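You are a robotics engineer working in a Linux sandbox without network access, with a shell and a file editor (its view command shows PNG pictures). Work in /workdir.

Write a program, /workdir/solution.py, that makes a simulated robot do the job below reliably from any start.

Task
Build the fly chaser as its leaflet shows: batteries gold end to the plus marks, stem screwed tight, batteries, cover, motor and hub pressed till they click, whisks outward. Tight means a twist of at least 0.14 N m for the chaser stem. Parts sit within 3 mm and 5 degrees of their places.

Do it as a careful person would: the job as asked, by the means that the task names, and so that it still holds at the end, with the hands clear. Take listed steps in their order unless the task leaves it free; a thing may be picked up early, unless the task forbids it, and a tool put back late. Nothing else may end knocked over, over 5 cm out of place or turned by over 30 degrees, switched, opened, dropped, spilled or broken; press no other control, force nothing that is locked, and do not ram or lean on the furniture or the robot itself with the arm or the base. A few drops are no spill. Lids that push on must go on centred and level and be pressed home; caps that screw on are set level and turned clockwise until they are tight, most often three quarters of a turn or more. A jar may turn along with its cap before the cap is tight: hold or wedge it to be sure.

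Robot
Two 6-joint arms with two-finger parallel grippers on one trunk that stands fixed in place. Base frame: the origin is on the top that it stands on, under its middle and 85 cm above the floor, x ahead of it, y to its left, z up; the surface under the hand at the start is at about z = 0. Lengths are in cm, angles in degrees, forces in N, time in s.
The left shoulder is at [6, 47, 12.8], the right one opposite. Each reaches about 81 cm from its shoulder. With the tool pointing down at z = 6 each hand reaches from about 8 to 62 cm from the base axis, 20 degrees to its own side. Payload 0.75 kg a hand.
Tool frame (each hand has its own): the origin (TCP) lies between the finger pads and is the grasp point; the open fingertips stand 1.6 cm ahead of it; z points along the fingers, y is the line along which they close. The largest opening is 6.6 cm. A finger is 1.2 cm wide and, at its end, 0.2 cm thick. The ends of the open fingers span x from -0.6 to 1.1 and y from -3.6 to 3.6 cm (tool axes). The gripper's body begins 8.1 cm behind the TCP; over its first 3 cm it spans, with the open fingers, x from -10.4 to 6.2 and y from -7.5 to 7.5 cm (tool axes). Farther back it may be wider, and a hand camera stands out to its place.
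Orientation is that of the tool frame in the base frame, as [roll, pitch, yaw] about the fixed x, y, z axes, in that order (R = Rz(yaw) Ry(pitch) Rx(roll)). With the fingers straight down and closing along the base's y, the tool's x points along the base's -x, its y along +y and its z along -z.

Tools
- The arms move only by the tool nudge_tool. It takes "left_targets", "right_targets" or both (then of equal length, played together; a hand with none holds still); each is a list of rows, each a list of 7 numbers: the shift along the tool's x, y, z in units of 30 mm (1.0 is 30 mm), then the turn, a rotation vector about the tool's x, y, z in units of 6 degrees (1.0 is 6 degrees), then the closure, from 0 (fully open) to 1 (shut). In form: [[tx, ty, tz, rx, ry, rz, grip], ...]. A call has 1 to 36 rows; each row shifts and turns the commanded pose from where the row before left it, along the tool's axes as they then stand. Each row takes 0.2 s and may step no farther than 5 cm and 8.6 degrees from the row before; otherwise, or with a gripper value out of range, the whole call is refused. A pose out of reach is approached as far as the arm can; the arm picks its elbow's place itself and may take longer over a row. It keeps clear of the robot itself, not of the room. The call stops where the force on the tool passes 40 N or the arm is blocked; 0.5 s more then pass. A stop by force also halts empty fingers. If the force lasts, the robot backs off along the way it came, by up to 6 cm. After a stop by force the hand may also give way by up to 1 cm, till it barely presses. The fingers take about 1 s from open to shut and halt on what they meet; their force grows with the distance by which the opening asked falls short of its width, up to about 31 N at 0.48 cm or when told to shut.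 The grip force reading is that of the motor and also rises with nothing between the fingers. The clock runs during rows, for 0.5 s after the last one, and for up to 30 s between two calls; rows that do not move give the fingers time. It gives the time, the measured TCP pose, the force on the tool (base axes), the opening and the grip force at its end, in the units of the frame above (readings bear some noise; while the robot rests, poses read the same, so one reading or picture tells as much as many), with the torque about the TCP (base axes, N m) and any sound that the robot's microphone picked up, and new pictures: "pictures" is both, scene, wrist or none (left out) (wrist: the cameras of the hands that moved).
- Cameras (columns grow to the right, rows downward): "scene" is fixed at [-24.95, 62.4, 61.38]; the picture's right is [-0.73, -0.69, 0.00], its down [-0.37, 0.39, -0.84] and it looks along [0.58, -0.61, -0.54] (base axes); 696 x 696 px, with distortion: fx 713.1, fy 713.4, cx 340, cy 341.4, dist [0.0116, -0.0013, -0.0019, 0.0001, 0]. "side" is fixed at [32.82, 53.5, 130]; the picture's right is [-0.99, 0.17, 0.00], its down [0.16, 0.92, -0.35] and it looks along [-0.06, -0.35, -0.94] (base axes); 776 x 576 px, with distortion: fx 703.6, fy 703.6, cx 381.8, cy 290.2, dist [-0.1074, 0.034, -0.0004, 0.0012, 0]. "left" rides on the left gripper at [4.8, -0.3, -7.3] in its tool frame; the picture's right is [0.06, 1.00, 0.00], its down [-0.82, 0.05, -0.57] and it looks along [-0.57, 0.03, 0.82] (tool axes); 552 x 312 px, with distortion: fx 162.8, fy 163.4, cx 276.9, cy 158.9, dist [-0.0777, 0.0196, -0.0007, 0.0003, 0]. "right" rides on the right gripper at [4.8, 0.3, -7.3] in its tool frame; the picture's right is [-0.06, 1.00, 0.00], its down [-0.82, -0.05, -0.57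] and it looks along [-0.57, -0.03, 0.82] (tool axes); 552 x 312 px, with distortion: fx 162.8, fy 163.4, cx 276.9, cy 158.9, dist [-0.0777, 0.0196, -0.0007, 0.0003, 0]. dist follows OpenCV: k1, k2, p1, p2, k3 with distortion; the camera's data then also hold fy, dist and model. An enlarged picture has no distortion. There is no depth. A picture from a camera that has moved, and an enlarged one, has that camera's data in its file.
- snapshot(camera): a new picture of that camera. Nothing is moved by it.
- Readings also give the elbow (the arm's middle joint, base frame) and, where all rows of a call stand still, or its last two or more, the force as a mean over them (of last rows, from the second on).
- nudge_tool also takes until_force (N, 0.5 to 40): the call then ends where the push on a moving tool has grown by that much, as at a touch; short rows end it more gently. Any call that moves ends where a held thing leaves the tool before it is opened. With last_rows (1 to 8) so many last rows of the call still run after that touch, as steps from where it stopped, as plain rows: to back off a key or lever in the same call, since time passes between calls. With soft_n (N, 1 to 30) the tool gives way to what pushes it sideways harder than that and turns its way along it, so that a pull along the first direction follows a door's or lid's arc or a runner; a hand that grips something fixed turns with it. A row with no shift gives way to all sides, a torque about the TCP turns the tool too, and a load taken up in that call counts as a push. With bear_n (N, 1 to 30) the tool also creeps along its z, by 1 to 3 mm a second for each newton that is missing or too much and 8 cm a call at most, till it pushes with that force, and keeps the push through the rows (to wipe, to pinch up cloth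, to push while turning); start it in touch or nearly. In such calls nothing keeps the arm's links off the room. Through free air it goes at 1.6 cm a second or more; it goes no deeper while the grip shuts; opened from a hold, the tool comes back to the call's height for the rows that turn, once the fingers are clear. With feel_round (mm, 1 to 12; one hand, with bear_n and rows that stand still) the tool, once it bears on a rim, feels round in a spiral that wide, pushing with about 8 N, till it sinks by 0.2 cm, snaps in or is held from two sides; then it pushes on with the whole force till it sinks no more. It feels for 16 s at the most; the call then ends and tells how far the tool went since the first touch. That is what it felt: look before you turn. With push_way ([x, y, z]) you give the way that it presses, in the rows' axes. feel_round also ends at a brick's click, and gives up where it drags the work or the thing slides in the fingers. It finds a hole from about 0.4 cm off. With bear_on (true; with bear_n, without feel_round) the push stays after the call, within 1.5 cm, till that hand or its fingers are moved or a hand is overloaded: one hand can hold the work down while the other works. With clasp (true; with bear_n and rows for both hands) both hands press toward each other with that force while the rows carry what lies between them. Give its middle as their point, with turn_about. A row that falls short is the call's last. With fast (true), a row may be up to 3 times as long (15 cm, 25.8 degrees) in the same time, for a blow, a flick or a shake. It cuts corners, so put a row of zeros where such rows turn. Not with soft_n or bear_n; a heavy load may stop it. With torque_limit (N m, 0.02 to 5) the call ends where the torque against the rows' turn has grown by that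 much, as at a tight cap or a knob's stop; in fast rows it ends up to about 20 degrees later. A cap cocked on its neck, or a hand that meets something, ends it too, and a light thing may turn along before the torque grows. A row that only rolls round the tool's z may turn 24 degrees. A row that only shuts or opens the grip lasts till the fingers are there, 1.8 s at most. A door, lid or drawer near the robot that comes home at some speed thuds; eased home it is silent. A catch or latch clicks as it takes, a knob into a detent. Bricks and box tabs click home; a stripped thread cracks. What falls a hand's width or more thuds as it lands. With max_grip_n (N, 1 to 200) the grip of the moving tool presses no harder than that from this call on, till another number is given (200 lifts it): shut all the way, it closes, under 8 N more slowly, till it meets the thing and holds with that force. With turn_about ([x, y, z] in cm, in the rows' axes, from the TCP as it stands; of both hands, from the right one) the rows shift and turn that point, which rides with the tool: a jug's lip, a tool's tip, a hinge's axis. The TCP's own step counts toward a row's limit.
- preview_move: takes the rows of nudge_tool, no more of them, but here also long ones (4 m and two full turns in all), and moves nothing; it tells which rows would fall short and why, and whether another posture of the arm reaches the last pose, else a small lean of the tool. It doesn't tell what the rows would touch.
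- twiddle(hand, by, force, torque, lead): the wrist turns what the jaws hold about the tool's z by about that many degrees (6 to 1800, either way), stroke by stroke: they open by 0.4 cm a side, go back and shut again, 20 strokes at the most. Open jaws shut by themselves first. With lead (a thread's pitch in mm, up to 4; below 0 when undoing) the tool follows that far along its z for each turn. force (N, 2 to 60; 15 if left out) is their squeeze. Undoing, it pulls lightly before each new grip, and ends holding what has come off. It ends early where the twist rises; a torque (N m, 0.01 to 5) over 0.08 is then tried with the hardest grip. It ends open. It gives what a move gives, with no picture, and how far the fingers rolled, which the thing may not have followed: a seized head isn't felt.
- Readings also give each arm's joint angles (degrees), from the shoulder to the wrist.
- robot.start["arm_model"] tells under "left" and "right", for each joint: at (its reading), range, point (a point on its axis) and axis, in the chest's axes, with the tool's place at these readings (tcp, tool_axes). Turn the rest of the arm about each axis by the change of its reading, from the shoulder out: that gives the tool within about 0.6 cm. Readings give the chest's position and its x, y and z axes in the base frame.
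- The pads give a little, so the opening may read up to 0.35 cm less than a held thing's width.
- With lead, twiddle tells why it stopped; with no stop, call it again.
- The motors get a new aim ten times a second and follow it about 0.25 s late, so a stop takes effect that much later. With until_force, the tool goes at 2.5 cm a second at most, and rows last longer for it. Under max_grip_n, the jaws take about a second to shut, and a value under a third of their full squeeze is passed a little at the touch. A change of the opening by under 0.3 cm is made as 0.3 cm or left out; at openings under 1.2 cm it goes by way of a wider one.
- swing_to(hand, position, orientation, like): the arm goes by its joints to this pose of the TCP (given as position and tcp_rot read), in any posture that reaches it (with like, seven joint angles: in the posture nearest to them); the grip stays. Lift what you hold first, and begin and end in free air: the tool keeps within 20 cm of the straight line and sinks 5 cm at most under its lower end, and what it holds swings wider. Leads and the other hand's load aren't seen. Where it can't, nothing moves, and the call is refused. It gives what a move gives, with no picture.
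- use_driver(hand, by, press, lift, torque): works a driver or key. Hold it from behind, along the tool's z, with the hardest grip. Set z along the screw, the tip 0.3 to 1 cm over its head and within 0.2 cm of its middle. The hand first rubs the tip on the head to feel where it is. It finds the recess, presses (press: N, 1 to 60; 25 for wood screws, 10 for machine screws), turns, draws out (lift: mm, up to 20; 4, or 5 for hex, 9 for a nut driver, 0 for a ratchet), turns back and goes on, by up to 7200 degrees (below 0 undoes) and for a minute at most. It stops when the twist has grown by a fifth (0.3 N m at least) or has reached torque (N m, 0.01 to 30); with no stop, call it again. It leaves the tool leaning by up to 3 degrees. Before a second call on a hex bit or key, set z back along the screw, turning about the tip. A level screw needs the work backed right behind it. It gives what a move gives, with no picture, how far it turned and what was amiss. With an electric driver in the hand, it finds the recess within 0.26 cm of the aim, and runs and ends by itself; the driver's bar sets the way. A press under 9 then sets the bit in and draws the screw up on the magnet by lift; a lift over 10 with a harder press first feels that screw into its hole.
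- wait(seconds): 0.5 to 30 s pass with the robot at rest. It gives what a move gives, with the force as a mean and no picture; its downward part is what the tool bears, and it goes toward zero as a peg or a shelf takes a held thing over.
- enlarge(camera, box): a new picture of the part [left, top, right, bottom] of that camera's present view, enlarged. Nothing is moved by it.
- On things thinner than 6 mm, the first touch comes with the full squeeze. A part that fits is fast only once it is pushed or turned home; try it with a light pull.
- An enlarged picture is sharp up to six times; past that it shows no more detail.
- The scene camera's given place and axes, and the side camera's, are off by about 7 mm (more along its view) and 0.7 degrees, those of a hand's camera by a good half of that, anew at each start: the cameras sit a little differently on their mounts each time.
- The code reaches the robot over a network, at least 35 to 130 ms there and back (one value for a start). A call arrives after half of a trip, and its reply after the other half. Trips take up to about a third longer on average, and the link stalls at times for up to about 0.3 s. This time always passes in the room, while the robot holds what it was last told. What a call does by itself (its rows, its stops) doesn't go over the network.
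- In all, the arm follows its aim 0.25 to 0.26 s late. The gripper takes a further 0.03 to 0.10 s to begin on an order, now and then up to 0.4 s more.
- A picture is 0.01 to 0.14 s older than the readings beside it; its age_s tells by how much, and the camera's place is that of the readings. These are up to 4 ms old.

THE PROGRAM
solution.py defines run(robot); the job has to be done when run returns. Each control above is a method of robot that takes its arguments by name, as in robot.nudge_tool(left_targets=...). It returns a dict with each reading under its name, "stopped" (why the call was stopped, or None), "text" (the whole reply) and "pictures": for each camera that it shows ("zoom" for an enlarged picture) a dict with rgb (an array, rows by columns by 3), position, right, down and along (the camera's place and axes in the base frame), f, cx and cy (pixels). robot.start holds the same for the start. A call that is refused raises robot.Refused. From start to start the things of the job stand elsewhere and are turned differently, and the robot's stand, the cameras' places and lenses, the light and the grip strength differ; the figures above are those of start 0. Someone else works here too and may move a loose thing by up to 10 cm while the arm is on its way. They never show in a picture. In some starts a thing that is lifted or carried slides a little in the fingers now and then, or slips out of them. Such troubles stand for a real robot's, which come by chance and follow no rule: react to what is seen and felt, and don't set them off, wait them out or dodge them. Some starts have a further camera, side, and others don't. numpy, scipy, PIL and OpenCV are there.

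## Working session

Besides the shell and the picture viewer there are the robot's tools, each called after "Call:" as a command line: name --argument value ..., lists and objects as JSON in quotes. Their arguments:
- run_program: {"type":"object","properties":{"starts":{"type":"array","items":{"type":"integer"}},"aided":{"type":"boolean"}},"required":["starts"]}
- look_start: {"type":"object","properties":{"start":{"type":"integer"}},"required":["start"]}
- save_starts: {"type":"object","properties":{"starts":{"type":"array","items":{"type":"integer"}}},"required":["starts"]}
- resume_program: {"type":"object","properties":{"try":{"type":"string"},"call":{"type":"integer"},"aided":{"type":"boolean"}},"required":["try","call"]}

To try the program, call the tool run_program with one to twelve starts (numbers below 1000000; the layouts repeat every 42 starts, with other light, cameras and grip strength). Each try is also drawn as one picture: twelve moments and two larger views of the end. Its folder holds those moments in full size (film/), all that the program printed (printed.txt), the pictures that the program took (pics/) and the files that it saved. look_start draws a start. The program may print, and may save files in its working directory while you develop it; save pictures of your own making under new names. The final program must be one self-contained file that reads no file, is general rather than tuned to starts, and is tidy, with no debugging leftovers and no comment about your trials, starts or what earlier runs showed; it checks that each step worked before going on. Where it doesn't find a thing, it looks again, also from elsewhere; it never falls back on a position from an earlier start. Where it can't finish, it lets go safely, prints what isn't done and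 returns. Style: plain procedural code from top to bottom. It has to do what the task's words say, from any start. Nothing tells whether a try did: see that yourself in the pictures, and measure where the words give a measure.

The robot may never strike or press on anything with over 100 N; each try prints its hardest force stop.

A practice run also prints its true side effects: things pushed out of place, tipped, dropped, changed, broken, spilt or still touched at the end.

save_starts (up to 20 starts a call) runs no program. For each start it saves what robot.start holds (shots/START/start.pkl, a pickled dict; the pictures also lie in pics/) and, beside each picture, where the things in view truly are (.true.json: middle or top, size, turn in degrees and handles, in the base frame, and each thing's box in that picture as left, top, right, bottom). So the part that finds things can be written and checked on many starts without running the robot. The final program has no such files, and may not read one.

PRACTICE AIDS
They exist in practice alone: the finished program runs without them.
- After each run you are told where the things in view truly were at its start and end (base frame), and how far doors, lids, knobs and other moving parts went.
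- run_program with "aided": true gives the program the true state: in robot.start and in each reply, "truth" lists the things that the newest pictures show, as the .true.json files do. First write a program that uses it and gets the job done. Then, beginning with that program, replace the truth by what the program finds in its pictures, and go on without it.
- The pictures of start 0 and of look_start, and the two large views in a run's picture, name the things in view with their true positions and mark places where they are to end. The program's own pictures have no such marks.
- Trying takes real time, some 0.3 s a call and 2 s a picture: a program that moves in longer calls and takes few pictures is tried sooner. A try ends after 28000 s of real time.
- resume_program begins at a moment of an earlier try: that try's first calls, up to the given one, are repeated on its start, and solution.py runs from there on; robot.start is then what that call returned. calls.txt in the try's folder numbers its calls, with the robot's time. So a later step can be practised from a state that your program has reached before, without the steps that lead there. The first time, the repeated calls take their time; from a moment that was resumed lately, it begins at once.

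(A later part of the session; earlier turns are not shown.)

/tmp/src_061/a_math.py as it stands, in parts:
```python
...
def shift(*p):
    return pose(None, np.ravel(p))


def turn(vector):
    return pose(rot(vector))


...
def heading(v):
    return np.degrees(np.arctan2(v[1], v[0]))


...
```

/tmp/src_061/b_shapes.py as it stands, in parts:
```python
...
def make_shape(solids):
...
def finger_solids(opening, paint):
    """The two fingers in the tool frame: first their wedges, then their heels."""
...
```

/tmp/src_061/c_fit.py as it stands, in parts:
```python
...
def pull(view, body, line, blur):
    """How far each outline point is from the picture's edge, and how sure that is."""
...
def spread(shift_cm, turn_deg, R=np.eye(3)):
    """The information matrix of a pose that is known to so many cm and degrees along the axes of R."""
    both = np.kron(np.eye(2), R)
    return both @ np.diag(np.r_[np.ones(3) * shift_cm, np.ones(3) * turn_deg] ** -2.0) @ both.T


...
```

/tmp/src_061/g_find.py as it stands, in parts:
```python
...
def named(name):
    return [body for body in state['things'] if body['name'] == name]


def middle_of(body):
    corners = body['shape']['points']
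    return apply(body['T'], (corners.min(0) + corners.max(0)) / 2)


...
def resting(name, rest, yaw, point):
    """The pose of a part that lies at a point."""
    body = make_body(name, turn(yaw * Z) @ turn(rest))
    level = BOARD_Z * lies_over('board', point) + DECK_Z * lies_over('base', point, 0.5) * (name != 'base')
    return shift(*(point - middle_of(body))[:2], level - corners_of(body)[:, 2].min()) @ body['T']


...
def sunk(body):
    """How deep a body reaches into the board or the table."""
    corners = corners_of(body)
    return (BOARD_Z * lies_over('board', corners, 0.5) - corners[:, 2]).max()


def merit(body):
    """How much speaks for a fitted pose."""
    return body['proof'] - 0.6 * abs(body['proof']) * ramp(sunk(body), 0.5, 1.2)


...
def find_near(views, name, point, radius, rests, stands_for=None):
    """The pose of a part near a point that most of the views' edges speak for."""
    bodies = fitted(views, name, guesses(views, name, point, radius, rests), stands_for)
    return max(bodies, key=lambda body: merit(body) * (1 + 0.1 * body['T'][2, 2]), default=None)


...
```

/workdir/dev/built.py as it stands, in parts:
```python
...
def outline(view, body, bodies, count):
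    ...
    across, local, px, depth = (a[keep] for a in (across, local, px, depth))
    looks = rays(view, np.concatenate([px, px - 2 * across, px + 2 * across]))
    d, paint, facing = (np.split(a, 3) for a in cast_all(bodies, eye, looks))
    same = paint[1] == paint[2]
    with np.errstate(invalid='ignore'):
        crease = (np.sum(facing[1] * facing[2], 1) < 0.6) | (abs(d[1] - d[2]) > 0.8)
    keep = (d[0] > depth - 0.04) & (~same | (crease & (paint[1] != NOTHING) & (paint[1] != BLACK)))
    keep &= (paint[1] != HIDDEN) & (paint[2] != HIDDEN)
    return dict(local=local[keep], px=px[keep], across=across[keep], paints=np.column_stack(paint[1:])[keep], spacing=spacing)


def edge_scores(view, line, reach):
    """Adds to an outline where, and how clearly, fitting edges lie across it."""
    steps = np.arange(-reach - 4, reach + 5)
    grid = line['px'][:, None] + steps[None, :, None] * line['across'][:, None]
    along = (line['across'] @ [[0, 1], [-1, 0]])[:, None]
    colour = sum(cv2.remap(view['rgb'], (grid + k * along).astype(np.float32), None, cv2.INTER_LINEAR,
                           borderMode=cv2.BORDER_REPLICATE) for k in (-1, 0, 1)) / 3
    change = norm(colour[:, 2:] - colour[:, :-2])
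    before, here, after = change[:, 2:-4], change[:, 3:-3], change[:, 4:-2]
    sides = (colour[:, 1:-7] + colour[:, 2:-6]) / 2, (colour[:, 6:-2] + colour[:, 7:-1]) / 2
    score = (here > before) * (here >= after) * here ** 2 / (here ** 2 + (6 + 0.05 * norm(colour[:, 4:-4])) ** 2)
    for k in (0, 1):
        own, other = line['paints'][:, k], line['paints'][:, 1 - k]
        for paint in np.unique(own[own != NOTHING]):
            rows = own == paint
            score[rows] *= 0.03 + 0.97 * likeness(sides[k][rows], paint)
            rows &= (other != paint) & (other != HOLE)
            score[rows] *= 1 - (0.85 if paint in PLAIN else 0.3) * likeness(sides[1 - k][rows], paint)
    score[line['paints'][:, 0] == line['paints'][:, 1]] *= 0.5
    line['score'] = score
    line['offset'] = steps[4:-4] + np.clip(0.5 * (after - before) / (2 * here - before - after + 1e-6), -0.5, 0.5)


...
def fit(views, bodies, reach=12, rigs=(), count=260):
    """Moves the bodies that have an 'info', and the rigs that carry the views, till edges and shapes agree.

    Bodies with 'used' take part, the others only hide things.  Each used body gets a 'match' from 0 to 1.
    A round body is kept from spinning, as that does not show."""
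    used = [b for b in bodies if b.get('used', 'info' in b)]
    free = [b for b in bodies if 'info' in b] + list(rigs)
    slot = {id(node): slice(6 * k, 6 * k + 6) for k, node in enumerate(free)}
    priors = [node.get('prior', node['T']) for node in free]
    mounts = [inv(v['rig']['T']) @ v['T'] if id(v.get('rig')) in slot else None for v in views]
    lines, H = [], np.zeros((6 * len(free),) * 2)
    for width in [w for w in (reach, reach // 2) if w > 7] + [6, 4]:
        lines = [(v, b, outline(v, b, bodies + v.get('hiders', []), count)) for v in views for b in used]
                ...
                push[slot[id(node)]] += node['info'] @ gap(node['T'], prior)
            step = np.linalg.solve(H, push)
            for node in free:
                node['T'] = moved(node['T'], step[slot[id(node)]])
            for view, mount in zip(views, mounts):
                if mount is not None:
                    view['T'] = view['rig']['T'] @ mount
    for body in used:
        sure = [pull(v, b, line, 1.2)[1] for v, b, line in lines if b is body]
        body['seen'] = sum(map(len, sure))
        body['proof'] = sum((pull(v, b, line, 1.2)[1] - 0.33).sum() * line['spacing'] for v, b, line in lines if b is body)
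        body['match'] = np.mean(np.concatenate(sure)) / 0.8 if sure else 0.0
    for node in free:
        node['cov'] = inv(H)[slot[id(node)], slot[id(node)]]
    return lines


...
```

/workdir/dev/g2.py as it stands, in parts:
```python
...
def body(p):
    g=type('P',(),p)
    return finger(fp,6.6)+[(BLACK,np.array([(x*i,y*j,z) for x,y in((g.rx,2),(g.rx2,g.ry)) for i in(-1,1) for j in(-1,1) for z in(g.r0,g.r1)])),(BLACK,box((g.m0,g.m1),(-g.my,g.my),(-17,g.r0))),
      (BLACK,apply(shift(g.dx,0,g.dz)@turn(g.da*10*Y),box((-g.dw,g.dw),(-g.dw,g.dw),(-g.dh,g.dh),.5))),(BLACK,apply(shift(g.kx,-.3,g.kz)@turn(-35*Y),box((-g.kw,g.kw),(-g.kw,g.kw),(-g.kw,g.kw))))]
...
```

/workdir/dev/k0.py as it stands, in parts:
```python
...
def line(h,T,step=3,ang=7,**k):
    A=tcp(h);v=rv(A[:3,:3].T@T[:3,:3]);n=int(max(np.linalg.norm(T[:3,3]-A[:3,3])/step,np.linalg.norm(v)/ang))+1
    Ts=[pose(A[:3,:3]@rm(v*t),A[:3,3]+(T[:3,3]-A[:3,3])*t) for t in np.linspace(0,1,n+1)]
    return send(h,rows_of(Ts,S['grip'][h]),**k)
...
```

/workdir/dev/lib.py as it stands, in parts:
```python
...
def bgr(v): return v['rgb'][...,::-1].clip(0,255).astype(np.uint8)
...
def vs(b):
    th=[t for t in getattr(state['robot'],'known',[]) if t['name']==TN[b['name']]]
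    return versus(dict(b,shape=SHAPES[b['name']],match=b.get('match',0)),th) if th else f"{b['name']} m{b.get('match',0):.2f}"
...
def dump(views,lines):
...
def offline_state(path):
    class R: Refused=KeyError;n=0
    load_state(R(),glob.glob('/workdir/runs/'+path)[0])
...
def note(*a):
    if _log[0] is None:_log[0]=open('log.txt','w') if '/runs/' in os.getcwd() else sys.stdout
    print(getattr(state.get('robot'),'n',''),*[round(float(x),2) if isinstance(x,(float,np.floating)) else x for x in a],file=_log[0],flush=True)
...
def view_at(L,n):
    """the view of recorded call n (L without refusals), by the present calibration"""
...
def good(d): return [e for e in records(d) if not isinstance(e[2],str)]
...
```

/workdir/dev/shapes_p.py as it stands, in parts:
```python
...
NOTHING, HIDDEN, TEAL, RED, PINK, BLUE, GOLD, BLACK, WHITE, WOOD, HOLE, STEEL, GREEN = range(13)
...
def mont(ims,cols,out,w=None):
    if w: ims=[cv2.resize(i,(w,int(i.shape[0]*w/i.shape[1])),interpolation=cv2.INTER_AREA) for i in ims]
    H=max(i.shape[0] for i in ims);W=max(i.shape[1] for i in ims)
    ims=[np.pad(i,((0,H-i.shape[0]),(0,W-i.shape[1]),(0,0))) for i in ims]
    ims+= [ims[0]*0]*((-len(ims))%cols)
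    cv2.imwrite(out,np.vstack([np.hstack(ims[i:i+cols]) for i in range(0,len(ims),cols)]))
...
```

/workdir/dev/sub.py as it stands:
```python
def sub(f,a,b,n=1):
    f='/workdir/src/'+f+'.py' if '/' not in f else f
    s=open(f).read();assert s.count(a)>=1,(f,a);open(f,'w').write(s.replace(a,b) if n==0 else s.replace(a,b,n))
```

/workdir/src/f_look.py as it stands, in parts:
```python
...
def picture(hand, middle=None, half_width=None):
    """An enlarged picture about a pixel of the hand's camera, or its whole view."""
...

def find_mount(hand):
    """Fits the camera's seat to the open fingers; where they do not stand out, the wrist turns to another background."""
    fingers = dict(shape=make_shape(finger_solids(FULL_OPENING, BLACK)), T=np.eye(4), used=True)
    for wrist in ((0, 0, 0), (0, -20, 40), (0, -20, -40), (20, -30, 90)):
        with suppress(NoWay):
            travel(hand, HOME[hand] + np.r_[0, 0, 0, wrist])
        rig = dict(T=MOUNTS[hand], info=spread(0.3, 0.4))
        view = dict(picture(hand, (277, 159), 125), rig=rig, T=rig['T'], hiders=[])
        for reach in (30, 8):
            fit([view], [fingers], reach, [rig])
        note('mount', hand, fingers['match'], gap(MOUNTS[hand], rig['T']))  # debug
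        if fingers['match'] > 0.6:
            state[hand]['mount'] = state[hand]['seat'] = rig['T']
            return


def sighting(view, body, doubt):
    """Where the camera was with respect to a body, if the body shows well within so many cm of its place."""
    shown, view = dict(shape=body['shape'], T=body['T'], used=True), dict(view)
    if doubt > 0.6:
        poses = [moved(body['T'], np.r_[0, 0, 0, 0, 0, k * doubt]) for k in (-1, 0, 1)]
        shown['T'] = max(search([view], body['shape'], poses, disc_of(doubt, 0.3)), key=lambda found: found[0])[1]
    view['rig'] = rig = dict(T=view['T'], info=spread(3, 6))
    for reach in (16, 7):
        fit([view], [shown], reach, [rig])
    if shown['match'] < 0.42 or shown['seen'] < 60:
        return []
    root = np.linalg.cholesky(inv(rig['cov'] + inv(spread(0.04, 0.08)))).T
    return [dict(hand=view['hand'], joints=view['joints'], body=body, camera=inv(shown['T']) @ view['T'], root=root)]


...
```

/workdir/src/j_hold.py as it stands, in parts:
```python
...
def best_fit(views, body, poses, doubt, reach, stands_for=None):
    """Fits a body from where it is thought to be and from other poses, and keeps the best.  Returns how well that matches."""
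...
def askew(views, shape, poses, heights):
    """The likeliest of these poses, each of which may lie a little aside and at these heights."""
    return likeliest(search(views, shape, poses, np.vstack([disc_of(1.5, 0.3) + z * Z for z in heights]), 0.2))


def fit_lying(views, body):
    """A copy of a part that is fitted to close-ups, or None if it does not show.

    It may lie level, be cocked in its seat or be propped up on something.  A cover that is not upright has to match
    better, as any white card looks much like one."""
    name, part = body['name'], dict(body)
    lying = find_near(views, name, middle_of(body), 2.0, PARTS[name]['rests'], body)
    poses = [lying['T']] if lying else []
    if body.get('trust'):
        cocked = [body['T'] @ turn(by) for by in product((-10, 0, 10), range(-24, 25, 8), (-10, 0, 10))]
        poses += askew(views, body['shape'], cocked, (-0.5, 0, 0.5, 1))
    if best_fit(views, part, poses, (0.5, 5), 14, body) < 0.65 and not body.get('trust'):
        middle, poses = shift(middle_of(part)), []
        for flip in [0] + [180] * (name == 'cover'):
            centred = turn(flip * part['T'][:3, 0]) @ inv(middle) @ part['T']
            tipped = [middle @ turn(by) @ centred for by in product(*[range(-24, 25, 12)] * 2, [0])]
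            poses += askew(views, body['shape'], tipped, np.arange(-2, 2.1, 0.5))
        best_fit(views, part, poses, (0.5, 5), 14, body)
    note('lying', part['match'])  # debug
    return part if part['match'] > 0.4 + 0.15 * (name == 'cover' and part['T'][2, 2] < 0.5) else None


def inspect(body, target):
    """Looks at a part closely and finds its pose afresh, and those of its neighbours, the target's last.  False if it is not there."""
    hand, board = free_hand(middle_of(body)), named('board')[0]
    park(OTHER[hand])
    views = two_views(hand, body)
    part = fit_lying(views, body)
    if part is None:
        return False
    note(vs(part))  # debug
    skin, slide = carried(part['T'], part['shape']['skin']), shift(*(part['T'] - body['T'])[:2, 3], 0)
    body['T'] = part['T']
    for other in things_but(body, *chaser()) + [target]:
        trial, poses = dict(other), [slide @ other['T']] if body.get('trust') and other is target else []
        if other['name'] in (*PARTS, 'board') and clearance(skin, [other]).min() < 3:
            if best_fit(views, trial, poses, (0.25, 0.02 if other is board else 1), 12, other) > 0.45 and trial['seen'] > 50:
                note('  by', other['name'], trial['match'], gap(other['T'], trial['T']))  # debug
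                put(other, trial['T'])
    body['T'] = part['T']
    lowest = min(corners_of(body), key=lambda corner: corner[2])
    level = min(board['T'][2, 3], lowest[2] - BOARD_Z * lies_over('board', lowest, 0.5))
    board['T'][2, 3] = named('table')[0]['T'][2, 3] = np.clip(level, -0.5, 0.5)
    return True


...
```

View /tmp/m.jpg

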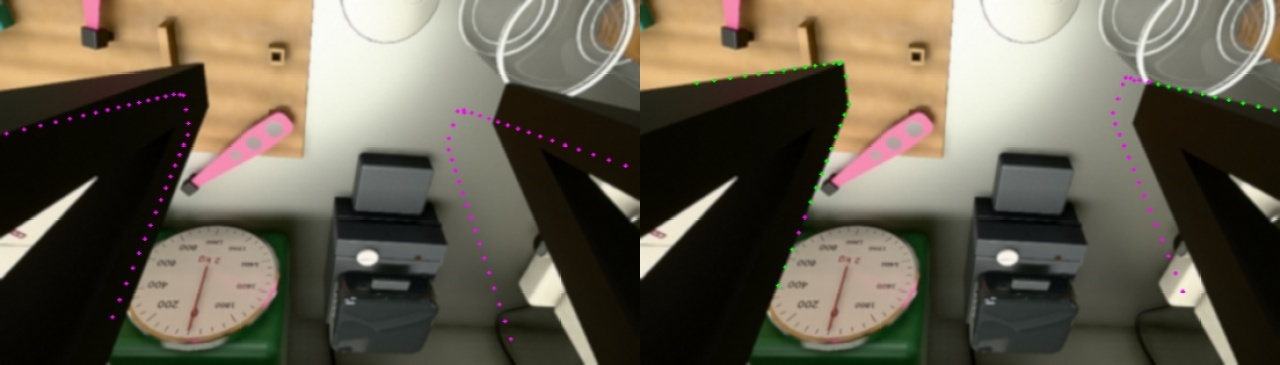

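```bash
cd /workdir && grep -H "^[0-9]* mount " runs/0[456]*/log.txt | awk '{print $4, $0}' | sort -n | cut -c1-140 | head -24; grep -h "^[0-9]* mount " runs/0[56]*/log.txt | wc -l;  grep -h "^[0-9]* mount " runs/0[56]*/log.txt | sed 's/.*\[//; s/\]//' | python3 -c "
import sys,numpy as np
A=np.loadtxt(sys.stdin);print(A.mean(0),A.std(0),abs(A).max(0))"; grep -H "^[0-9]* cal " runs/0[56]*/log.txt | cut -c1-190
```

```text
0.6 runs/061_start23/log.txt:3 mount left 0.6 [-0.73 -0.52 -0.23 -0.16  0.11  0.31]
0.85 runs/059_start11/log.txt:7 mount right 0.85 [-0.01  0.46 -0.27 -0.33  0.32  0.06]
0.85 runs/061_start22/log.txt:3 mount left 0.85 [-0.07  0.17 -0.67 -0.56  0.41 -0.54]
0.87 runs/047_start13/log.txt:3 mount left 0.87 [ 0.6  -0.18 -0.05 -0.34  0.09 -0.1 ]
0.87 runs/058_start8/log.txt:3 mount left 0.87 [ 0.2  -0.8  -0.27 -0.29  0.71 -0.69]
0.87 runs/061_start21/log.txt:3 mount left 0.87 [ 0.59 -0.23 -0.24 -0.02  0.36 -0.13]
0.88 runs/048_start8/log.txt:3 mount left 0.88 [ 0.21 -0.8  -0.27 -0.31  0.7  -0.69]
0.89 runs/048_start2/log.txt:3 mount left 0.89 [-0.08  0.3  -0.17  0.14  0.21  0.27]
0.89 runs/058_start9/log.txt:7 mount right 0.89 [ 0.11 -0.38  0.12  0.32  0.3   0.11]
0.89 runs/059_start11/log.txt:3 mount left 0.89 [ 0.02  0.07  0.    0.22 -0.3  -0.31]
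0.89 runs/059_start3/log.txt:3 mount left 0.89 [ 0.02  0.09  0.04 -0.06  0.12 -0.2 ]
0.89 runs/059_start6/log.txt:7 mount right 0.89 [ 0.49  0.01 -0.18  0.41  0.07  0.61]
0.89 runs/060_start16/log.txt:3 mount left 0.89 [-0.28 -0.    0.36 -0.23 -0.19  0.29]
0.89 runs/060_start17/log.txt:3 mount left 0.89 [-0.05  0.36  0.16 -0.1   0.34  0.26]
0.89 runs/060_start6/log.txt:7 mount right 0.89 [ 0.49  0.01 -0.18  0.41  0.07  0.61]
0.9 runs/048_start4/log.txt:3 mount left 0.9 [ 0.2   0.21  0.08 -0.38 -0.22  0.12]
0.9 runs/048_start7/log.txt:4 mount left 0.9 [-0.32 -0.24  0.43 -0.25 -0.24 -0.04]
0.9 runs/058_start4/log.txt:3 mount left 0.9 [ 0.2   0.22  0.08 -0.35 -0.19  0.14]
0.9 runs/059_start7/log.txt:4 mount left 0.9 [-0.32 -0.23  0.43 -0.19 -0.23  0.01]
0.9 runs/060_start18/log.txt:7 mount right 0.9 [-0.37 -0.08  0.26  0.35  0.06  0.22]
0.91 runs/047_start31/log.txt:3 mount left 0.91 [ 0.21 -0.13 -0.55 -0.14  0.25 -0.59]
0.91 runs/048_start4/log.txt:7 mount right 0.91 [-0.31 -0.48  0.28  0.27  0.5   0.21]
0.91 runs/058_start24/log.txt:7 mount right 0.91 [-0.38  0.29 -0.22  0.24  0.18 -0.2 ]
0.91 runs/058_start4/log.txt:7 mount right 0.91 [-0.31 -0.49  0.29  0.24  0.49  0.18]
64
[ 0.06171875 -0.0015625  -0.129375   -0.07796875  0.1196875   0.0615625 ] [0.32911603 0.24455456 0.34783651 0.29190206 0.24804844 0.28272789] [0.86 0.8  0.89 0.61 0.71 0.69]
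runs/058_start0/log.txt:103 cal 40 [ 2.  2.  2.  3.  2.  2.  1.  3.  2.  2.  2.  2.  3.  3. 12.  3.  4.  3.  7.  6.  2.  4.  3.  5.  7.  3.  1.  5.  5.  2.  2.  5.  9.  8.  1.  3.  1.  1.  3
runs/058_start24/log.txt:102 cal 39 [ 2.  5.  1.  2.  3.  1.  6.  4.  2.  3.  3.  4.  4.  3.  2.  3.  2.  2.  2. 28.  4.  2.  6.  9.  7.  4.  3.  4.  1. 56.  6. 16. 15.  2. 21.  2.  5. 12. 2
runs/058_start28/log.txt:103 cal 38 [ 5.  1.  1.  1.  1. 14. 12.  2.  2.  3. 10.  2.  1.  1.  4.  3.  2.  2.  2.  2.  5.  2.  1.  2.  6.  6. 12.  4.  1.  9.  2.  6.  1.  2.  4.  5.  9.  7.] 
runs/058_start35/log.txt:104 cal 42 [ 2.  2.  2.  3.  2.  3.  1.  3.  3.  3.  3.  4.  3.  2.  7.  3.  2.  4.  3.  2.  2.  2.  3.  4.  3.  6.  4. 11.  1.  2.  1.  6.  4.  9.  2.  2.  2.  4.  
runs/058_start4/log.txt:103 cal 37 [ 1.  1.  1.  2.  1.  1.  2.  1.  3.  2.  3.  3.  3.  1.  1.  4.  2.  4.  3.  2.  4.  6.  3. 17.  4.  8.  2.  4.  3. 15. 10.  7.  1.  1. 12.  4. 19.] [-0.2
runs/058_start7/log.txt:101 cal 35 [ 2.  2.  2.  3.  2.  2.  2.  1.  3.  2.  2.  2.  3.  3.  3. 26.  7.  4. 50.  4.  6. 25.  6.  3.  2. 22.  6. 11.  2.  4.  1.  2.  5. 16. 14.] [-0.05  0.23 
runs/058_start8/log.txt:102 cal 39 [ 1.  1.  1.  2.  1. 27.  2.  2.  1.  3.  4.  3.  1.  1.  5.  3.  3.  2.  2.  2.  2.  3.  2.  1.  3.  7.  2. 13.  1.  5.  5.  8.  2.  2.  0.  0.  2. 11.  2
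runs/058_start9/log.txt:102 cal 38 [ 1.  2.  4.  5.  2.  6.  2.  2.  1.  3.  2.  3.  4. 18.  3.  2.  2.  7.  3.  5.  5.  4.  4.  4. 10. 11.  2.  3.  1.  3. 16.  2.  2.  1.  1.  3. 11. 10.] [
runs/059_start1/log.txt:101 cal 39 [ 2.  3.  2.  2.  1.  2.  1.  2.  5.  2.  1.  1.  3.  1.  1.  4.  1.  3.  5.  4.  3.  7.  3.  6.  7.  3. 37.  2.  1.  3.  2. 14.  2.  3.  3.  2.  1.  4.  4
runs/059_start10/log.txt:102 cal 40 [ 3.  7.  4.  1.  6.  3.  2.  4.  1.  3.  5.  1.  3.  3.  3.  1.  3.  3.  3.  2.  5. 13.  6.  3.  6.  3.  4.  4.  2.  4.  4.  4.  2.  2.  1.  1.  1.  5.  
runs/059_start11/log.txt:103 cal 41 [ 3.  2.  2.  3.  4.  3.  4.  2.  2.  3.  2.  2.  3.  3.  3. 58.  3. 10. 11.  6.  3.  4. 15. 10. 35. 11.  6.  5.  9.  3.  1. 17. 21. 19.  6.  4.  5.  4.  
runs/059_start12/log.txt:101 cal 39 [ 3.  6.  3.  4.  1.  2.  2.  3.  2.  3. 10.  2.  1.  4.  2.  5.  2.  4.  2.  6.  3.  1.  1.  1.  4.  7.  3.  4.  4. 19. 10.  3.  5.  1.  3.  1.  1.  5.  
runs/059_start3/log.txt:104 cal 41 [ 2.  3.  1.  2.  3.  2.  5.  2.  2.  3.  3.  3.  2.  3.  3.  2.  2.  3.  2.  5.  4.  3.  5.  2.  6. 10.  4.  4.  4.  5. 10.  4. 16. 15.  1.  2.  4.  4.  4
runs/059_start5/log.txt:102 cal 39 [ 1. 11.  2.  4.  3.  1.  2.  4. 17.  2.  3.  9.  3.  3.  3.  2.  2.  4.  2.  5.  3.  4.  2.  2. 37. 12.  3.  3.  2.  3.  1.  5. 22. 25.  7.  2.  4. 21. 37
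runs/059_start6/log.txt:104 cal 39 [ 1.  2.  1.  1.  2.  3.  4.  3.  2. 11.  3.  1.  3.  3.  3.  1.  9.  1.  3.  2. 12.  4.  2.  3.  5.  5.  2.  2.  1.  5.  9. 10.  4.  1.  1.  1.  1.  4.  5
runs/059_start7/log.txt:102 cal 34 [ 3.  3.  2.  3.  2.  2.  2.  1.  2.  1.  2.  2.  2.  4.  3.  4.  2. 18. 53. 15.  5.  3.  6. 13.  2. 17.  9. 11.  2.  5.  1.  2.  5. 12.] [ 0.06  0.17 -0.1
runs/060_start1/log.txt:102 cal 39 [ 1.  3.  1.  4.  3.  1. 11.  4.  4.  2.  4.  2.  3.  2.  2.  4.  3.  3.  2.  2.  2.  2.  2.  2. 10.  3.  1.  9.  1.  3.  2. 17.  2.  3.  4.  1.  1.  5.  4
runs/060_start14/log.txt:102 cal 40 [ 2.  2.  2.  2.  2.  3.  1.  4.  2.  4.  4.  1.  5.  4.  6.  3.  4.  3.  4.  2.  6.  1.  5.  1.  5. 23.  3.  4.  3.  2.  3.  9. 13.  8.  1.  4.  7.  2.  
runs/060_start15/log.txt:102 cal 38 [ 2.  3.  5.  1.  2.  2.  3.  2.  2.  2.  4.  3.  3. 38.  4.  2.  3.  2.  2.  4.  4.  2.  5.  2. 28. 12.  4.  3.  3.  2.  3. 18. 11. 19.  4.  1.  3. 25.] 
runs/060_start16/log.txt:103 cal 39 [ 2.  4.  2.  1.  3.  3.  1.  1.  2.  2.  2.  2.  1.  4.  2.  1.  2.  2.  8.  3.  4.  2.  1.  4.  2.  9.  3.  6.  2.  4.  3.  4.  1.  2.  3.  1.  2. 16.  
runs/060_start17/log.txt:103 cal 39 [ 4.  3.  2.  3.  2.  2.  2.  3.  2.  3.  8.  3.  3.  3.  3.  3.  4.  3.  2.  3.  4.  1.  1.  2. 28.  8.  3.  2.  3.  2.  3. 10.  8.  3. 19.  1.  1.  5.  
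runs/060_start18/log.txt:102 cal 38 [ 3.  1.  2.  3.  3.  4.  4.  4.  6.  3. 12. 11.  3.  5.  5.  2.  6.  3.  2.  3.  6.  2.  6.  2.  5.  4.  3.  6.  3. 19.  8. 29.  1.  3.  1.  1.  4.  7.] 
runs/060_start19/log.txt:103 cal 41 [ 3.  3.  2.  3.  2.  3.  4.  4.  3.  4.  4.  6.  4.  3.  3.  4.  3.  3.  4.  4.  3.  4.  2.  5.  7. 55. 42. 61.  1. 35.  9.  7.  5. 13.  3.  4.  1.  1.  
runs/060_start6/log.txt:103 cal 39 [1. 1. 1. 2. 4. 2. 6. 2. 2. 2. 2. 2. 3. 3. 3. 4. 1. 3. 2. 4. 7. 4. 3. 4. 3. 5. 2. 3. 1. 4. 3. 9. 4. 1. 1. 1. 1. 4. 4.] [-0.25  0.1  -0.6  -0.1   1.06  5.15
runs/061_start20/log.txt:102 cal 41 [ 4.  3.  3.  2.  4.  4.  1.  5.  3.  2.  4.  3.  1.  3.  4.  2.  3.  4.  4.  4.  3.  2.  2.  6.  7.  4.  3.  5.  4.  1.  2.  2. 11.  2. 14.  1.  4.  2.  
runs/061_start21/log.txt:101 cal 37 [ 1.  2.  1.  1.  2.  1.  2.  2.  2.  1.  4.  1.  3.  3.  2. 61.  2.  3.  5.  4.  2.  2.  3.  3.  1. 12.  3.  4.  1.  6. 12.  5.  1.  1.  3.  1.  6.] [ 0.
runs/061_start22/log.txt:101 cal 36 [ 1.  1.  1.  1.  1.  1.  3.  2.  2.  3.  2.  4.  3.  2.  1.  2.  2.  1.  5.  1.  6.  1.  3.  4. 17. 16.  3.  3.  1.  1.  6. 17. 21.  4.  1.  3.] [ 0.05 -
runs/061_start23/log.txt:101 cal 37 [ 1.  3.  1.  3. 12.  1. 11.  8.  4.  8.  7.  4.  4.  2.  4.  2. 36.  5.  4.  2.  9. 12.  3.  9.  4.  5. 26.  7.  3.  4.  6.  7.  2.  5.  2.  2.  6.] [ 0.
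runs/061_start25/log.txt:102 cal 38 [ 5.  2.  1.  2.  5.  4. 10.  2.  3.  2.  2.  3.  4. 46.  2.  3.  3.  5.  4.  5.  4.  3.  5.  2.  2.  4.  2.  3.  2.  5. 14. 13.  3. 15.  1.  3. 10. 22.] 
runs/061_start26/log.txt:103 cal 42 [ 1.  2.  2.  4.  1.  2.  4.  5.  3.  2.  3.  3.  5.  2.  2.  7.  2.  2.  4.  2.  2.  4.  3.  4.  6.  9.  3.  3.  2.  2.  1.  3. 14. 12.  4.  4.  1.  3.  
runs/061_start27/log.txt:102 cal 36 [ 3.  1.  2.  3.  2.  2.  3.  2.  2.  1.  2.  1.  2.  2. 17.  4. 20.  7.  3.  3.  4.  2.  2.  5.  3.  5.  3.  5.  3.  9.  1.  2.  1.  1.  4.  3.] [ 0.94 -
runs/061_start29/log.txt:103 cal 39 [ 2.  3.  1.  3.  2.  2.  3.  2.  2.  3.  1.  2.  4.  3.  3. 36.  3.  2.  8.  7.  1.  4. 59.  3. 29.  4.  4.  4.  1.  5. 10.  9.  3.  1.  4.  1.  1.  5. 2
```

```bash
cd /workdir && cat > /tmp/e.py <<'E'
exec(open('/workdir/dev/sub.py').read())
s=open('/workdir/src/f_look.py').read()
a=s.index('def find_mount');b=s.index('def sighting')
s=s[:a]+'''def find_mount(hand):
    """Fits the camera's seat to the open fingers; where they do not stand out, the wrist turns to another background."""
    fingers, best = dict(shape=make_shape(finger_solids(FULL_OPENING, BLACK)), T=np.eye(4), used=True), 0.4
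    for wrist in ((0, 0, 0), (0, -20, 40), (0, -20, -40), (20, -30, 90)):
        with suppress(NoWay):
            travel(hand, HOME[hand] + np.r_[0, 0, 0, wrist])
        shot = picture(hand, (277, 159), 125)
        for guess in sorted(product((0, -0.7, 0.7), repeat=3), key=norm):
            rig = dict(T=shift(guess) @ MOUNTS[hand], info=spread(0.3, 0.4))
            view = dict(shot, rig=rig, T=rig['T'], hiders=[])
            for reach in (30, 16, 8):
                fit([view], [fingers], reach, [rig])
            if fingers['match'] > best:
                best, state[hand]['mount'], state[hand]['seat'] = fingers['match'], rig['T'], rig['T']
                note('mount', hand, fingers['match'], gap(MOUNTS[hand], rig['T']))  # debug
            if best > 0.82:
                return


'''+s[b:]
open('/workdir/src/f_look.py','w').write(s)
E
python3 /tmp/e.py; cat > /tmp/c.py <<'E'
exec(open('/workdir/dev/lib.py').read())
travel=lambda *a:None
for d in ['061_start23','061_start22','058_start8','059_start11','061_start21','060_start16']:
    offline_state(d+'/ck_*stock*');L=good('/workdir/runs/'+d);print(d,[l.strip() for l in open('/workdir/runs/'+d+'/log.txt') if ' mount ' in l])
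    for hand in HANDS:
        k=[k for k in range(12) if L[k][0]=='enlarge' and L[k][1]['camera']==hand][0]
        v=view_at(L,k);picture=lambda *a:v;t=time.time();find_mount(hand)
E
python3 /tmp/c.py
cat > /tmp/c2.py <<'E'
exec(open('/workdir/dev/lib.py').read())
import re
for d in sorted(os.listdir('/workdir/runs')):
    if d[:3] not in('059','060','061') or d=='061_start23':continue
    ls=[l for l in open('/workdir/runs/'+d+'/log.txt') if re.match(r'\d+ cover +m',l)]
    if not ls:continue
    n=int(ls[0].split()[0]);cks=sorted(glob.glob('/workdir/runs/'+d+'/ck_*'));ck=[c for c in cks if int(c.split('ck_')[1][:4])<n][-1]
    offline_state(d+'/'+os.path.basename(ck));L=good('/workdir/runs/'+d)
    ks=[k for k in range(n-12,n+1) if L[k][0]=='enlarge'][-2:]
    V=[view_at(L,k) for k in ks];state['robot'].known=L[ks[-1]][2]['truth']
    c=named('cover')[0];p=dict(c)
    best_fit(V,p,[],(0.5,5),14,c);q=dict(p,T=p['T']@shift(0,0,2.31)@turn(180*X));best_fit(V,q,[],(0.5,5),14,c)
    print(d,round(p['match'],2),round(p['proof']),'flipped',round(q['match'],2),round(q['proof']),round(sunk(q),1))
E
python3 /tmp/c2.py
```

```text
061_start23 ['3 mount left 0.6 [-0.73 -0.52 -0.23 -0.16  0.11  0.31]', '7 mount right 0.93 [ 0.11  0.07  0.13  0.38 -0.17  0.14]']
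0 mount left 0.62 [-0.85 -0.62  0.12 -0.15  0.23  0.11]
0 mount left 0.92 [-0.97 -0.78  0.55 -0.35  0.16 -0.3 ]
0 mount right 0.93 [ 0.11  0.08  0.13  0.42 -0.17  0.16]
061_start22 ['3 mount left 0.85 [-0.07  0.17 -0.67 -0.56  0.41 -0.54]', '6 mount right 0.91 [-0.48  0.55  0.33 -0.04  0.35 -0.05]']
0 mount left 0.85 [-0.08  0.16 -0.67 -0.64  0.45 -0.58]
0 mount right 0.91 [-0.48  0.55  0.33 -0.04  0.35 -0.06]
058_start8 ['3 mount left 0.87 [ 0.2  -0.8  -0.27 -0.29  0.71 -0.69]', '7 mount right 0.92 [-0.59  0.01  0.57 -0.3   0.37  0.2 ]']
0 mount left 0.89 [ 0.2  -0.81 -0.27 -0.36  0.73 -0.73]
0 mount right 0.92 [-0.59  0.01  0.58 -0.31  0.36  0.2 ]
059_start11 ['3 mount left 0.89 [ 0.02  0.07  0.    0.22 -0.3  -0.31]', '7 mount right 0.85 [-0.01  0.46 -0.27 -0.33  0.32  0.06]']
0 mount left 0.89 [ 0.02  0.07  0.01  0.22 -0.3  -0.3 ]
0 mount right 0.84 [-0.01  0.47 -0.27 -0.33  0.32  0.06]
061_start21 ['3 mount left 0.87 [ 0.59 -0.23 -0.24 -0.02  0.36 -0.13]', '6 mount right 0.91 [-0.42  0.41  0.04 -0.14 -0.15  0.16]']
0 mount left 0.87 [ 0.58 -0.23 -0.24 -0.05  0.37 -0.15]
0 mount right 0.91 [-0.42  0.41  0.04 -0.13 -0.18  0.17]
060_start16 ['3 mount left 0.89 [-0.28 -0.    0.36 -0.23 -0.19  0.29]', '7 mount right 0.91 [ 0.51 -0.31 -0.01 -0.29  0.26  0.17]']
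0 mount left 0.9 [-0.28  0.01  0.36 -0.17 -0.2   0.32]
0 mount right 0.92 [ 0.51 -0.32 -0.01 -0.3   0.26  0.16]
059_start10 0.65 460 flipped 0.74 483 1.3
059_start11 0.02 -638 flipped 0.02 -389 1.8
059_start12 0.74 577 flipped 0.78 557 1.2
059_start3 0.78 683 flipped 0.86 582 1.5
059_start5 0.7 454 flipped 0.8 499 1.5
059_start6 0.73 596 flipped 0.88 638 1.4
059_start7 0.56 258 flipped 0.61 242 1.3
060_start1 0.59 327 flipped 0.66 356 1.3
060_start14 0.62 381 flipped 0.71 424 1.2
060_start15 0.75 505 flipped 0.9 465 1.5
060_start16 0.64 370 flipped 0.74 407 1.5
060_start17 0.71 536 flipped 0.78 524 1.3
060_start18 0.53 182 flipped 0.56 194 1.4
060_start19 0.7 565 flipped 0.82 636 1.3
060_start6 0.76 618 flipped 0.87 560 1.3
061_start20 0.7 519 flipped 0.79 514 1.4
061_start21 0.64 402 flipped 0.72 396 1.4
061_start22 0.66 456 flipped 0.74 510 1.4
061_start25 0.77 647 flipped 0.88 713 1.4
061_start26 0.76 634 flipped 0.89 632 1.5
061_start27 0.69 503 flipped 0.82 555 1.4
061_start29 0.67 542 flipped 0.75 519 1.3
```

```bash
cd /workdir && cat > /tmp/e.py <<'E'
exec(open('/workdir/dev/sub.py').read())
sub('c_fit','''        sure = [pull(v, b, line, 1.2)[1] for v, b, line in lines if b is body]
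        body['seen'] = sum(map(len, sure))
        body['proof'] = sum((pull(v, b, line, 1.2)[1] - 0.33).sum() * line['spacing'] for v, b, line in lines if b is body)
        body['match'] = np.mean(np.concatenate(sure)) / 0.8 if sure else 0.0
''','''        own = [(line, pull(view, body, line, 1.2)[1]) for view, shown, line in lines if shown is body]
        body['seen'] = sum(len(sure) for _, sure in own)
        body['proof'] = sum((sure - np.where(line['crease'], 0.13, 0.33)).sum() * line['spacing'] for line, sure in own)
        body['match'] = sum(sure.sum() for _, sure in own) / max(body['seen'], 1) / 0.8
''')
sub('c_fit',"paints=np.column_stack(paint[1:])[keep], spacing=spacing)","paints=np.column_stack(paint[1:])[keep],\n                crease=same[keep], spacing=spacing)")
sub('c_fit',"score[line['paints'][:, 0] == line['paints'][:, 1]] *= 0.5","score[line['crease']] *= 0.5")
sub('c_fit',"Each used body gets a 'match' from 0 to 1.\n    A round body is kept from spinning, as that does not show.","Each used body gets a 'match' from 0 to 1, and as\n    'proof' the length of its outline that shows better than by chance.  A round body is kept from spinning.")
E
python3 /tmp/e.py; python3 /tmp/c2.py
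```

```text
059_start10 0.65 653 flipped 0.74 551 1.3
059_start11 0.02 -433 flipped 0.02 -340 1.8
059_start12 0.74 756 flipped 0.78 688 1.2
059_start3 0.78 890 flipped 0.86 653 1.5
059_start5 0.7 610 flipped 0.8 592 1.5
059_start6 0.73 785 flipped 0.88 706 1.4
059_start7 0.56 453 flipped 0.61 308 1.3
060_start1 0.59 536 flipped 0.66 472 1.3
060_start14 0.62 589 flipped 0.71 522 1.2
060_start15 0.75 662 flipped 0.9 499 1.5
060_start16 0.64 538 flipped 0.74 476 1.5
060_start17 0.71 754 flipped 0.78 638 1.3
060_start18 0.53 365 flipped 0.56 317 1.4
060_start19 0.7 766 flipped 0.82 727 1.3
060_start6 0.76 814 flipped 0.87 616 1.3
061_start20 0.7 722 flipped 0.79 606 1.4
061_start21 0.64 584 flipped 0.72 486 1.4
061_start22 0.66 659 flipped 0.74 637 1.4
061_start25 0.77 831 flipped 0.88 783 1.4
061_start26 0.76 841 flipped 0.89 707 1.5
061_start27 0.69 700 flipped 0.82 645 1.4
061_start29 0.67 779 flipped 0.75 616 1.3
```

```bash
cd /workdir && cat > /tmp/e.py <<'E'
exec(open('/workdir/dev/sub.py').read())
s=open('/workdir/src/j_hold.py').read()
a=s.index('def fit_lying');b=s.index('def inspect')
s=s[:a]+'''def fit_lying(views, body):
    """A copy of a part that is fitted to close-ups, or None if it does not show.

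    It may lie level, be cocked in its seat or be propped up on something.  Only its handle tells which way up the
    cover is, and without it any white card looks much like it."""
    name, part = body['name'], dict(body)
    lying = find_near(views, name, middle_of(body), 2.0, PARTS[name]['rests'], body)
    poses = [lying['T']] if lying else []
    if body.get('trust'):
        cocked = [body['T'] @ turn(by) for by in product((-10, 0, 10), range(-24, 25, 8), (-10, 0, 10))]
        poses += askew(views, body['shape'], cocked, (-0.5, 0, 0.5, 1))
    if best_fit(views, part, poses, (0.5, 5), 14, body) < 0.65 and not body.get('trust'):
        middle = shift(middle_of(part))
        tipped = [middle @ turn(by) @ inv(middle) @ part['T'] for by in product(*[range(-24, 25, 12)] * 2, [0])]
        best_fit(views, part, askew(views, body['shape'], tipped, np.arange(-2, 2.1, 0.5)), (0.5, 5), 14, body)
    if name == 'cover':
        flipped = dict(part, T=part['T'] @ shift(2.31 * Z) @ turn(180 * X))
        best_fit(views, flipped, [], (0.5, 5), 14, body)
        part = max(part, flipped, key=lambda trial: merit(trial) * (1 + 0.02 * trial['T'][2, 2]))
    note('lying', part['match'])  # debug
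    return part if part['match'] > 0.4 + 0.15 * (name == 'cover' and part['T'][2, 2] < 0.5) else None


'''+s[b:]
open('/workdir/src/j_hold.py','w').write(s)
E
python3 /tmp/e.py; cat > /tmp/c.py <<'E'
exec(open('/workdir/dev/lib.py').read())
offline_state('061_start23/ck_0394*');L=good('/workdir/runs/061_start23')
state['left']['held']=None
c=named('cover')[0]
for n,p in ((463,(28,8,6)),(500,(28,8,6)),(559,(46,10,3)),(740,(29,8,6)),(775,(29,8,6)),(813,(29,8,6)),(849,(29,8,6)),(929,(30,-28,2)),(969,(30,-28,2)),(1029,(30,9,5))):
    ks=[k for k in range(n-12,n+1) if L[k][0]=='enlarge'][-2:]
    V=[view_at(L,k) for k in ks];state['robot'].known=L[ks[-1]][2]['truth']
    c['T']=resting('cover',UPSIDE_DOWN,named('base')[0]['T'][1,0]*0+heading(named('base')[0]['T'][:3,0]),np.array(p,float))
    t=time.time();part=fit_lying(V,c);print(n,part and vs(part),round(time.time()-t,1))
E
python3 /tmp/c.py; sed -n '/HOME whisk/,$p' runs/061_start21/log.txt | cut -c1-200 | head -30; ls runs/061_start21/ck* | tail -3
```

```text
0 lying 0.39
463 None 0.9
0 lying 0.49
500 None 0.9
0 lying 0.42
559 None 0.7
0 lying 0.43
740 cover    m0.43 d[ 0.05  0.21 -0.07] yaw 179 tilt 19/22 0.8
0 lying 0.28
775 None 0.8
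0 lying 0.47
813 cover    m0.47 d[ 0.17  0.09 -0.08] yaw -0 tilt 19/23 0.8
0 lying 0.26
849 None 0.8
0 lying 0.5
929 cover    m0.50 d[  1.7  -38.37  -4.74] yaw 103 tilt 10/22 0.7
0 lying 0.39
969 None 0.7
0 lying 0.52
1029 None 0.8
911 HOME whisk [([15.5, 28.3, 21.4], 120.0, 3), ([45.9, 40.4, 1.2], -95.0, 90)]
921 whisk    m0.63 d[ 0.46 -0.13  0.08] yaw 0 tilt 89/90
921   by board 0.78 [-0.07 -0.03 -0.04 -0.   -0.01 -0.03]
921 misfit [ 10.94 -37.66 -18.62] 89.73
921 TROUBLE no grasp brings the whisk to its place
932 chaser 0.71 [ 0.09  0.07  0.01  0.22 -0.22 -0.02]
942 whisk    m0.63 d[ 0.49 -0.08  0.09] yaw 0 tilt 90/90
942   by board 0.85 [ 0.05 -0.02  0.22 -0.06 -0.    0.09]
942 misfit [ 10.98 -37.58 -18.82] 90.39
942 TROUBLE no grasp brings the whisk to its place
953 chaser 0.66 [-0.    0.06 -0.02  0.14  0.02  0.01]
962 whisk    m0.58 d[ 0.49 -0.04  0.07] yaw 0 tilt 91/90
962   by board 0.74 [ 0.14  0.05 -0.18  0.   -0.   -0.01]
962 misfit [ 10.93 -37.6  -18.89] 90.87
962 TROUBLE no grasp brings the whisk to its place
973 chaser 0.74 [-0.09 -0.07  0.03 -0.16  0.22  0.04]
982 whisk    m0.64 d[ 0.49 -0.09  0.09] yaw 0 tilt 90/90
982   by board 0.78 [-0.09 -0.11  0.09 -0.   -0.01  0.01]
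982 misfit [ 10.89 -37.69 -18.68] 90.71
982 TROUBLE no grasp brings the whisk to its place
991 chaser 0.66 [-0.04 -0.03  0.03 -0.15 -0.1  -0.66]
1035 found whisk[45. 41.  1.]0.66
1045 whisk    m0.65 d[ 0.48 -0.11  0.03] yaw 0 tilt 90/90
1045   by board 0.74 [ 0.04  0.04 -0.04 -0.    0.    0.08]
1045 misfit [ 11.31 -37.56 -18.77] 90.12
1045 TROUBLE no grasp brings the whisk to its place
1056 chaser 0.65 [ 0.08  0.12 -0.09  0.32  0.07  0.56]
1065 whisk    m0.55 d[ 0.48 -0.12  0.03] yaw 0 tilt 90/90
1065   by board 0.75 [-0.03  0.01  0.01  0.02 -0.   -0.04]
1065 misfit [ 10.86 -37.57 -18.81] 90.8
runs/061_start21/ck_0860_whisk.pkl
runs/061_start21/ck_0902_whisk.pkl
runs/061_start21/ck_0911_whisk_home.pkl
```

```bash
cd /workdir && cat > /tmp/e.py <<'E'
exec(open('/workdir/dev/sub.py').read())
sub('j_hold',"    if name == 'cover':\n        flipped","    if name == 'cover' and not body.get('trust'):\n        flipped")
sub('j_hold',"0.4 + 0.15 * (name == 'cover' and part['T'][2, 2] < 0.5) else None","(0.4 if name != 'cover' else 0.45 if part['T'][2, 2] > 0.5 else 0.55) else None")
E
python3 /tmp/e.py; cat > /tmp/c.py <<'E'
exec(open('/workdir/dev/lib.py').read())
offline_state('061_start21/ck_0911*');L=good('/workdir/runs/061_start21')
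w=[b for b in named('whisk') if not b.get('fixed')][0]
n=921;ks=[k for k in range(n-12,n+1) if L[k][0]=='enlarge'][-2:]
V=[view_at(L,k) for k in ks];state['robot'].known=L[ks[-1]][2]['truth']
p=fit_lying(V,w);w['T']=p['T'];print(vs(p));print(w['T'])
for b in state['things']:print(b['name'],b['T'][:3,3],round(heading(b['T'][:3,0])),b.get('match'))
print([t for t in state['robot'].known if 'scale' in t['name']])
pickle.dump(w['T'],open('/tmp/wT.pkl','wb'))
ims=[bgr(v) for v in V]+[cv2.imread(f) for f in sorted(glob.glob('/workdir/runs/061_start21/film/*'))[-2:]]
mont(ims,2,'/tmp/m.jpg',800)
E
python3 /tmp/c.py
```

```text
0 lying 0.63
whisk    m0.63 d[ 0.46 -0.13  0.08] yaw 0 tilt 89/90
[[-0.08  0.02 -1.   47.1 ]
 [-0.99  0.06  0.08 46.79]
 [ 0.06  1.    0.01  0.86]
 [ 0.    0.    0.    1.  ]]
table [ 0.    0.   -0.02] 0 None
trunk [0. 0. 0.] 0 None
board [32.63 16.   -0.02] 0 0.6682158426431031
base [22.68 16.66  0.56] 122 0.8376734178835922
zone [32.57 15.95 -0.08] 0 None
zone [32.57 15.95 -0.08] 0 None
zone [32.57 15.95 -0.08] 0 None
zone [32.57 15.95 -0.08] 0 None
leaflet [58.78  5.7   0.14] -2 0.7983435315998462
scale [55.17 40.07  0.33] -4 0.5547871555391074
zone [32.57 15.95 -0.08] 0 None
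whisk [47.1  46.79  0.86] -95 0.6425483260910132
whisk [19.12 22.59 21.62] 120 0.6981820376177911
battery [22.93 13.27  3.84] 122 0.8471807165836223
battery [25.64 15.    3.84] 122 0.8566609225614075
motor [20.19 20.65 15.28] 121 0.630676039381829
hub [20.18 20.7  19.95] 120 0.6649267756519359
cover [24.29 14.13  2.75] 122 0.7078630190142816
stem [20.17 20.61  3.1 ] 122 0.5739837457842282
[{'name': 'market dial scale', 'centre': [54.8, 40.2, 8.5], 'size': [17.0, 16.7, 17.0], 'yaw': -94.0, 'tilt': 0, 'foot_top_z': [0.0, 17.0]}, {'name': 'market dial scale pan', 'centre': [55.2, 40.2, 20.3], 'moves': 'slides', 'axis': [0.0, 0.0, -1.0], 'now': 0.0, 'shut_open': [0.0, 1.6]}]
```

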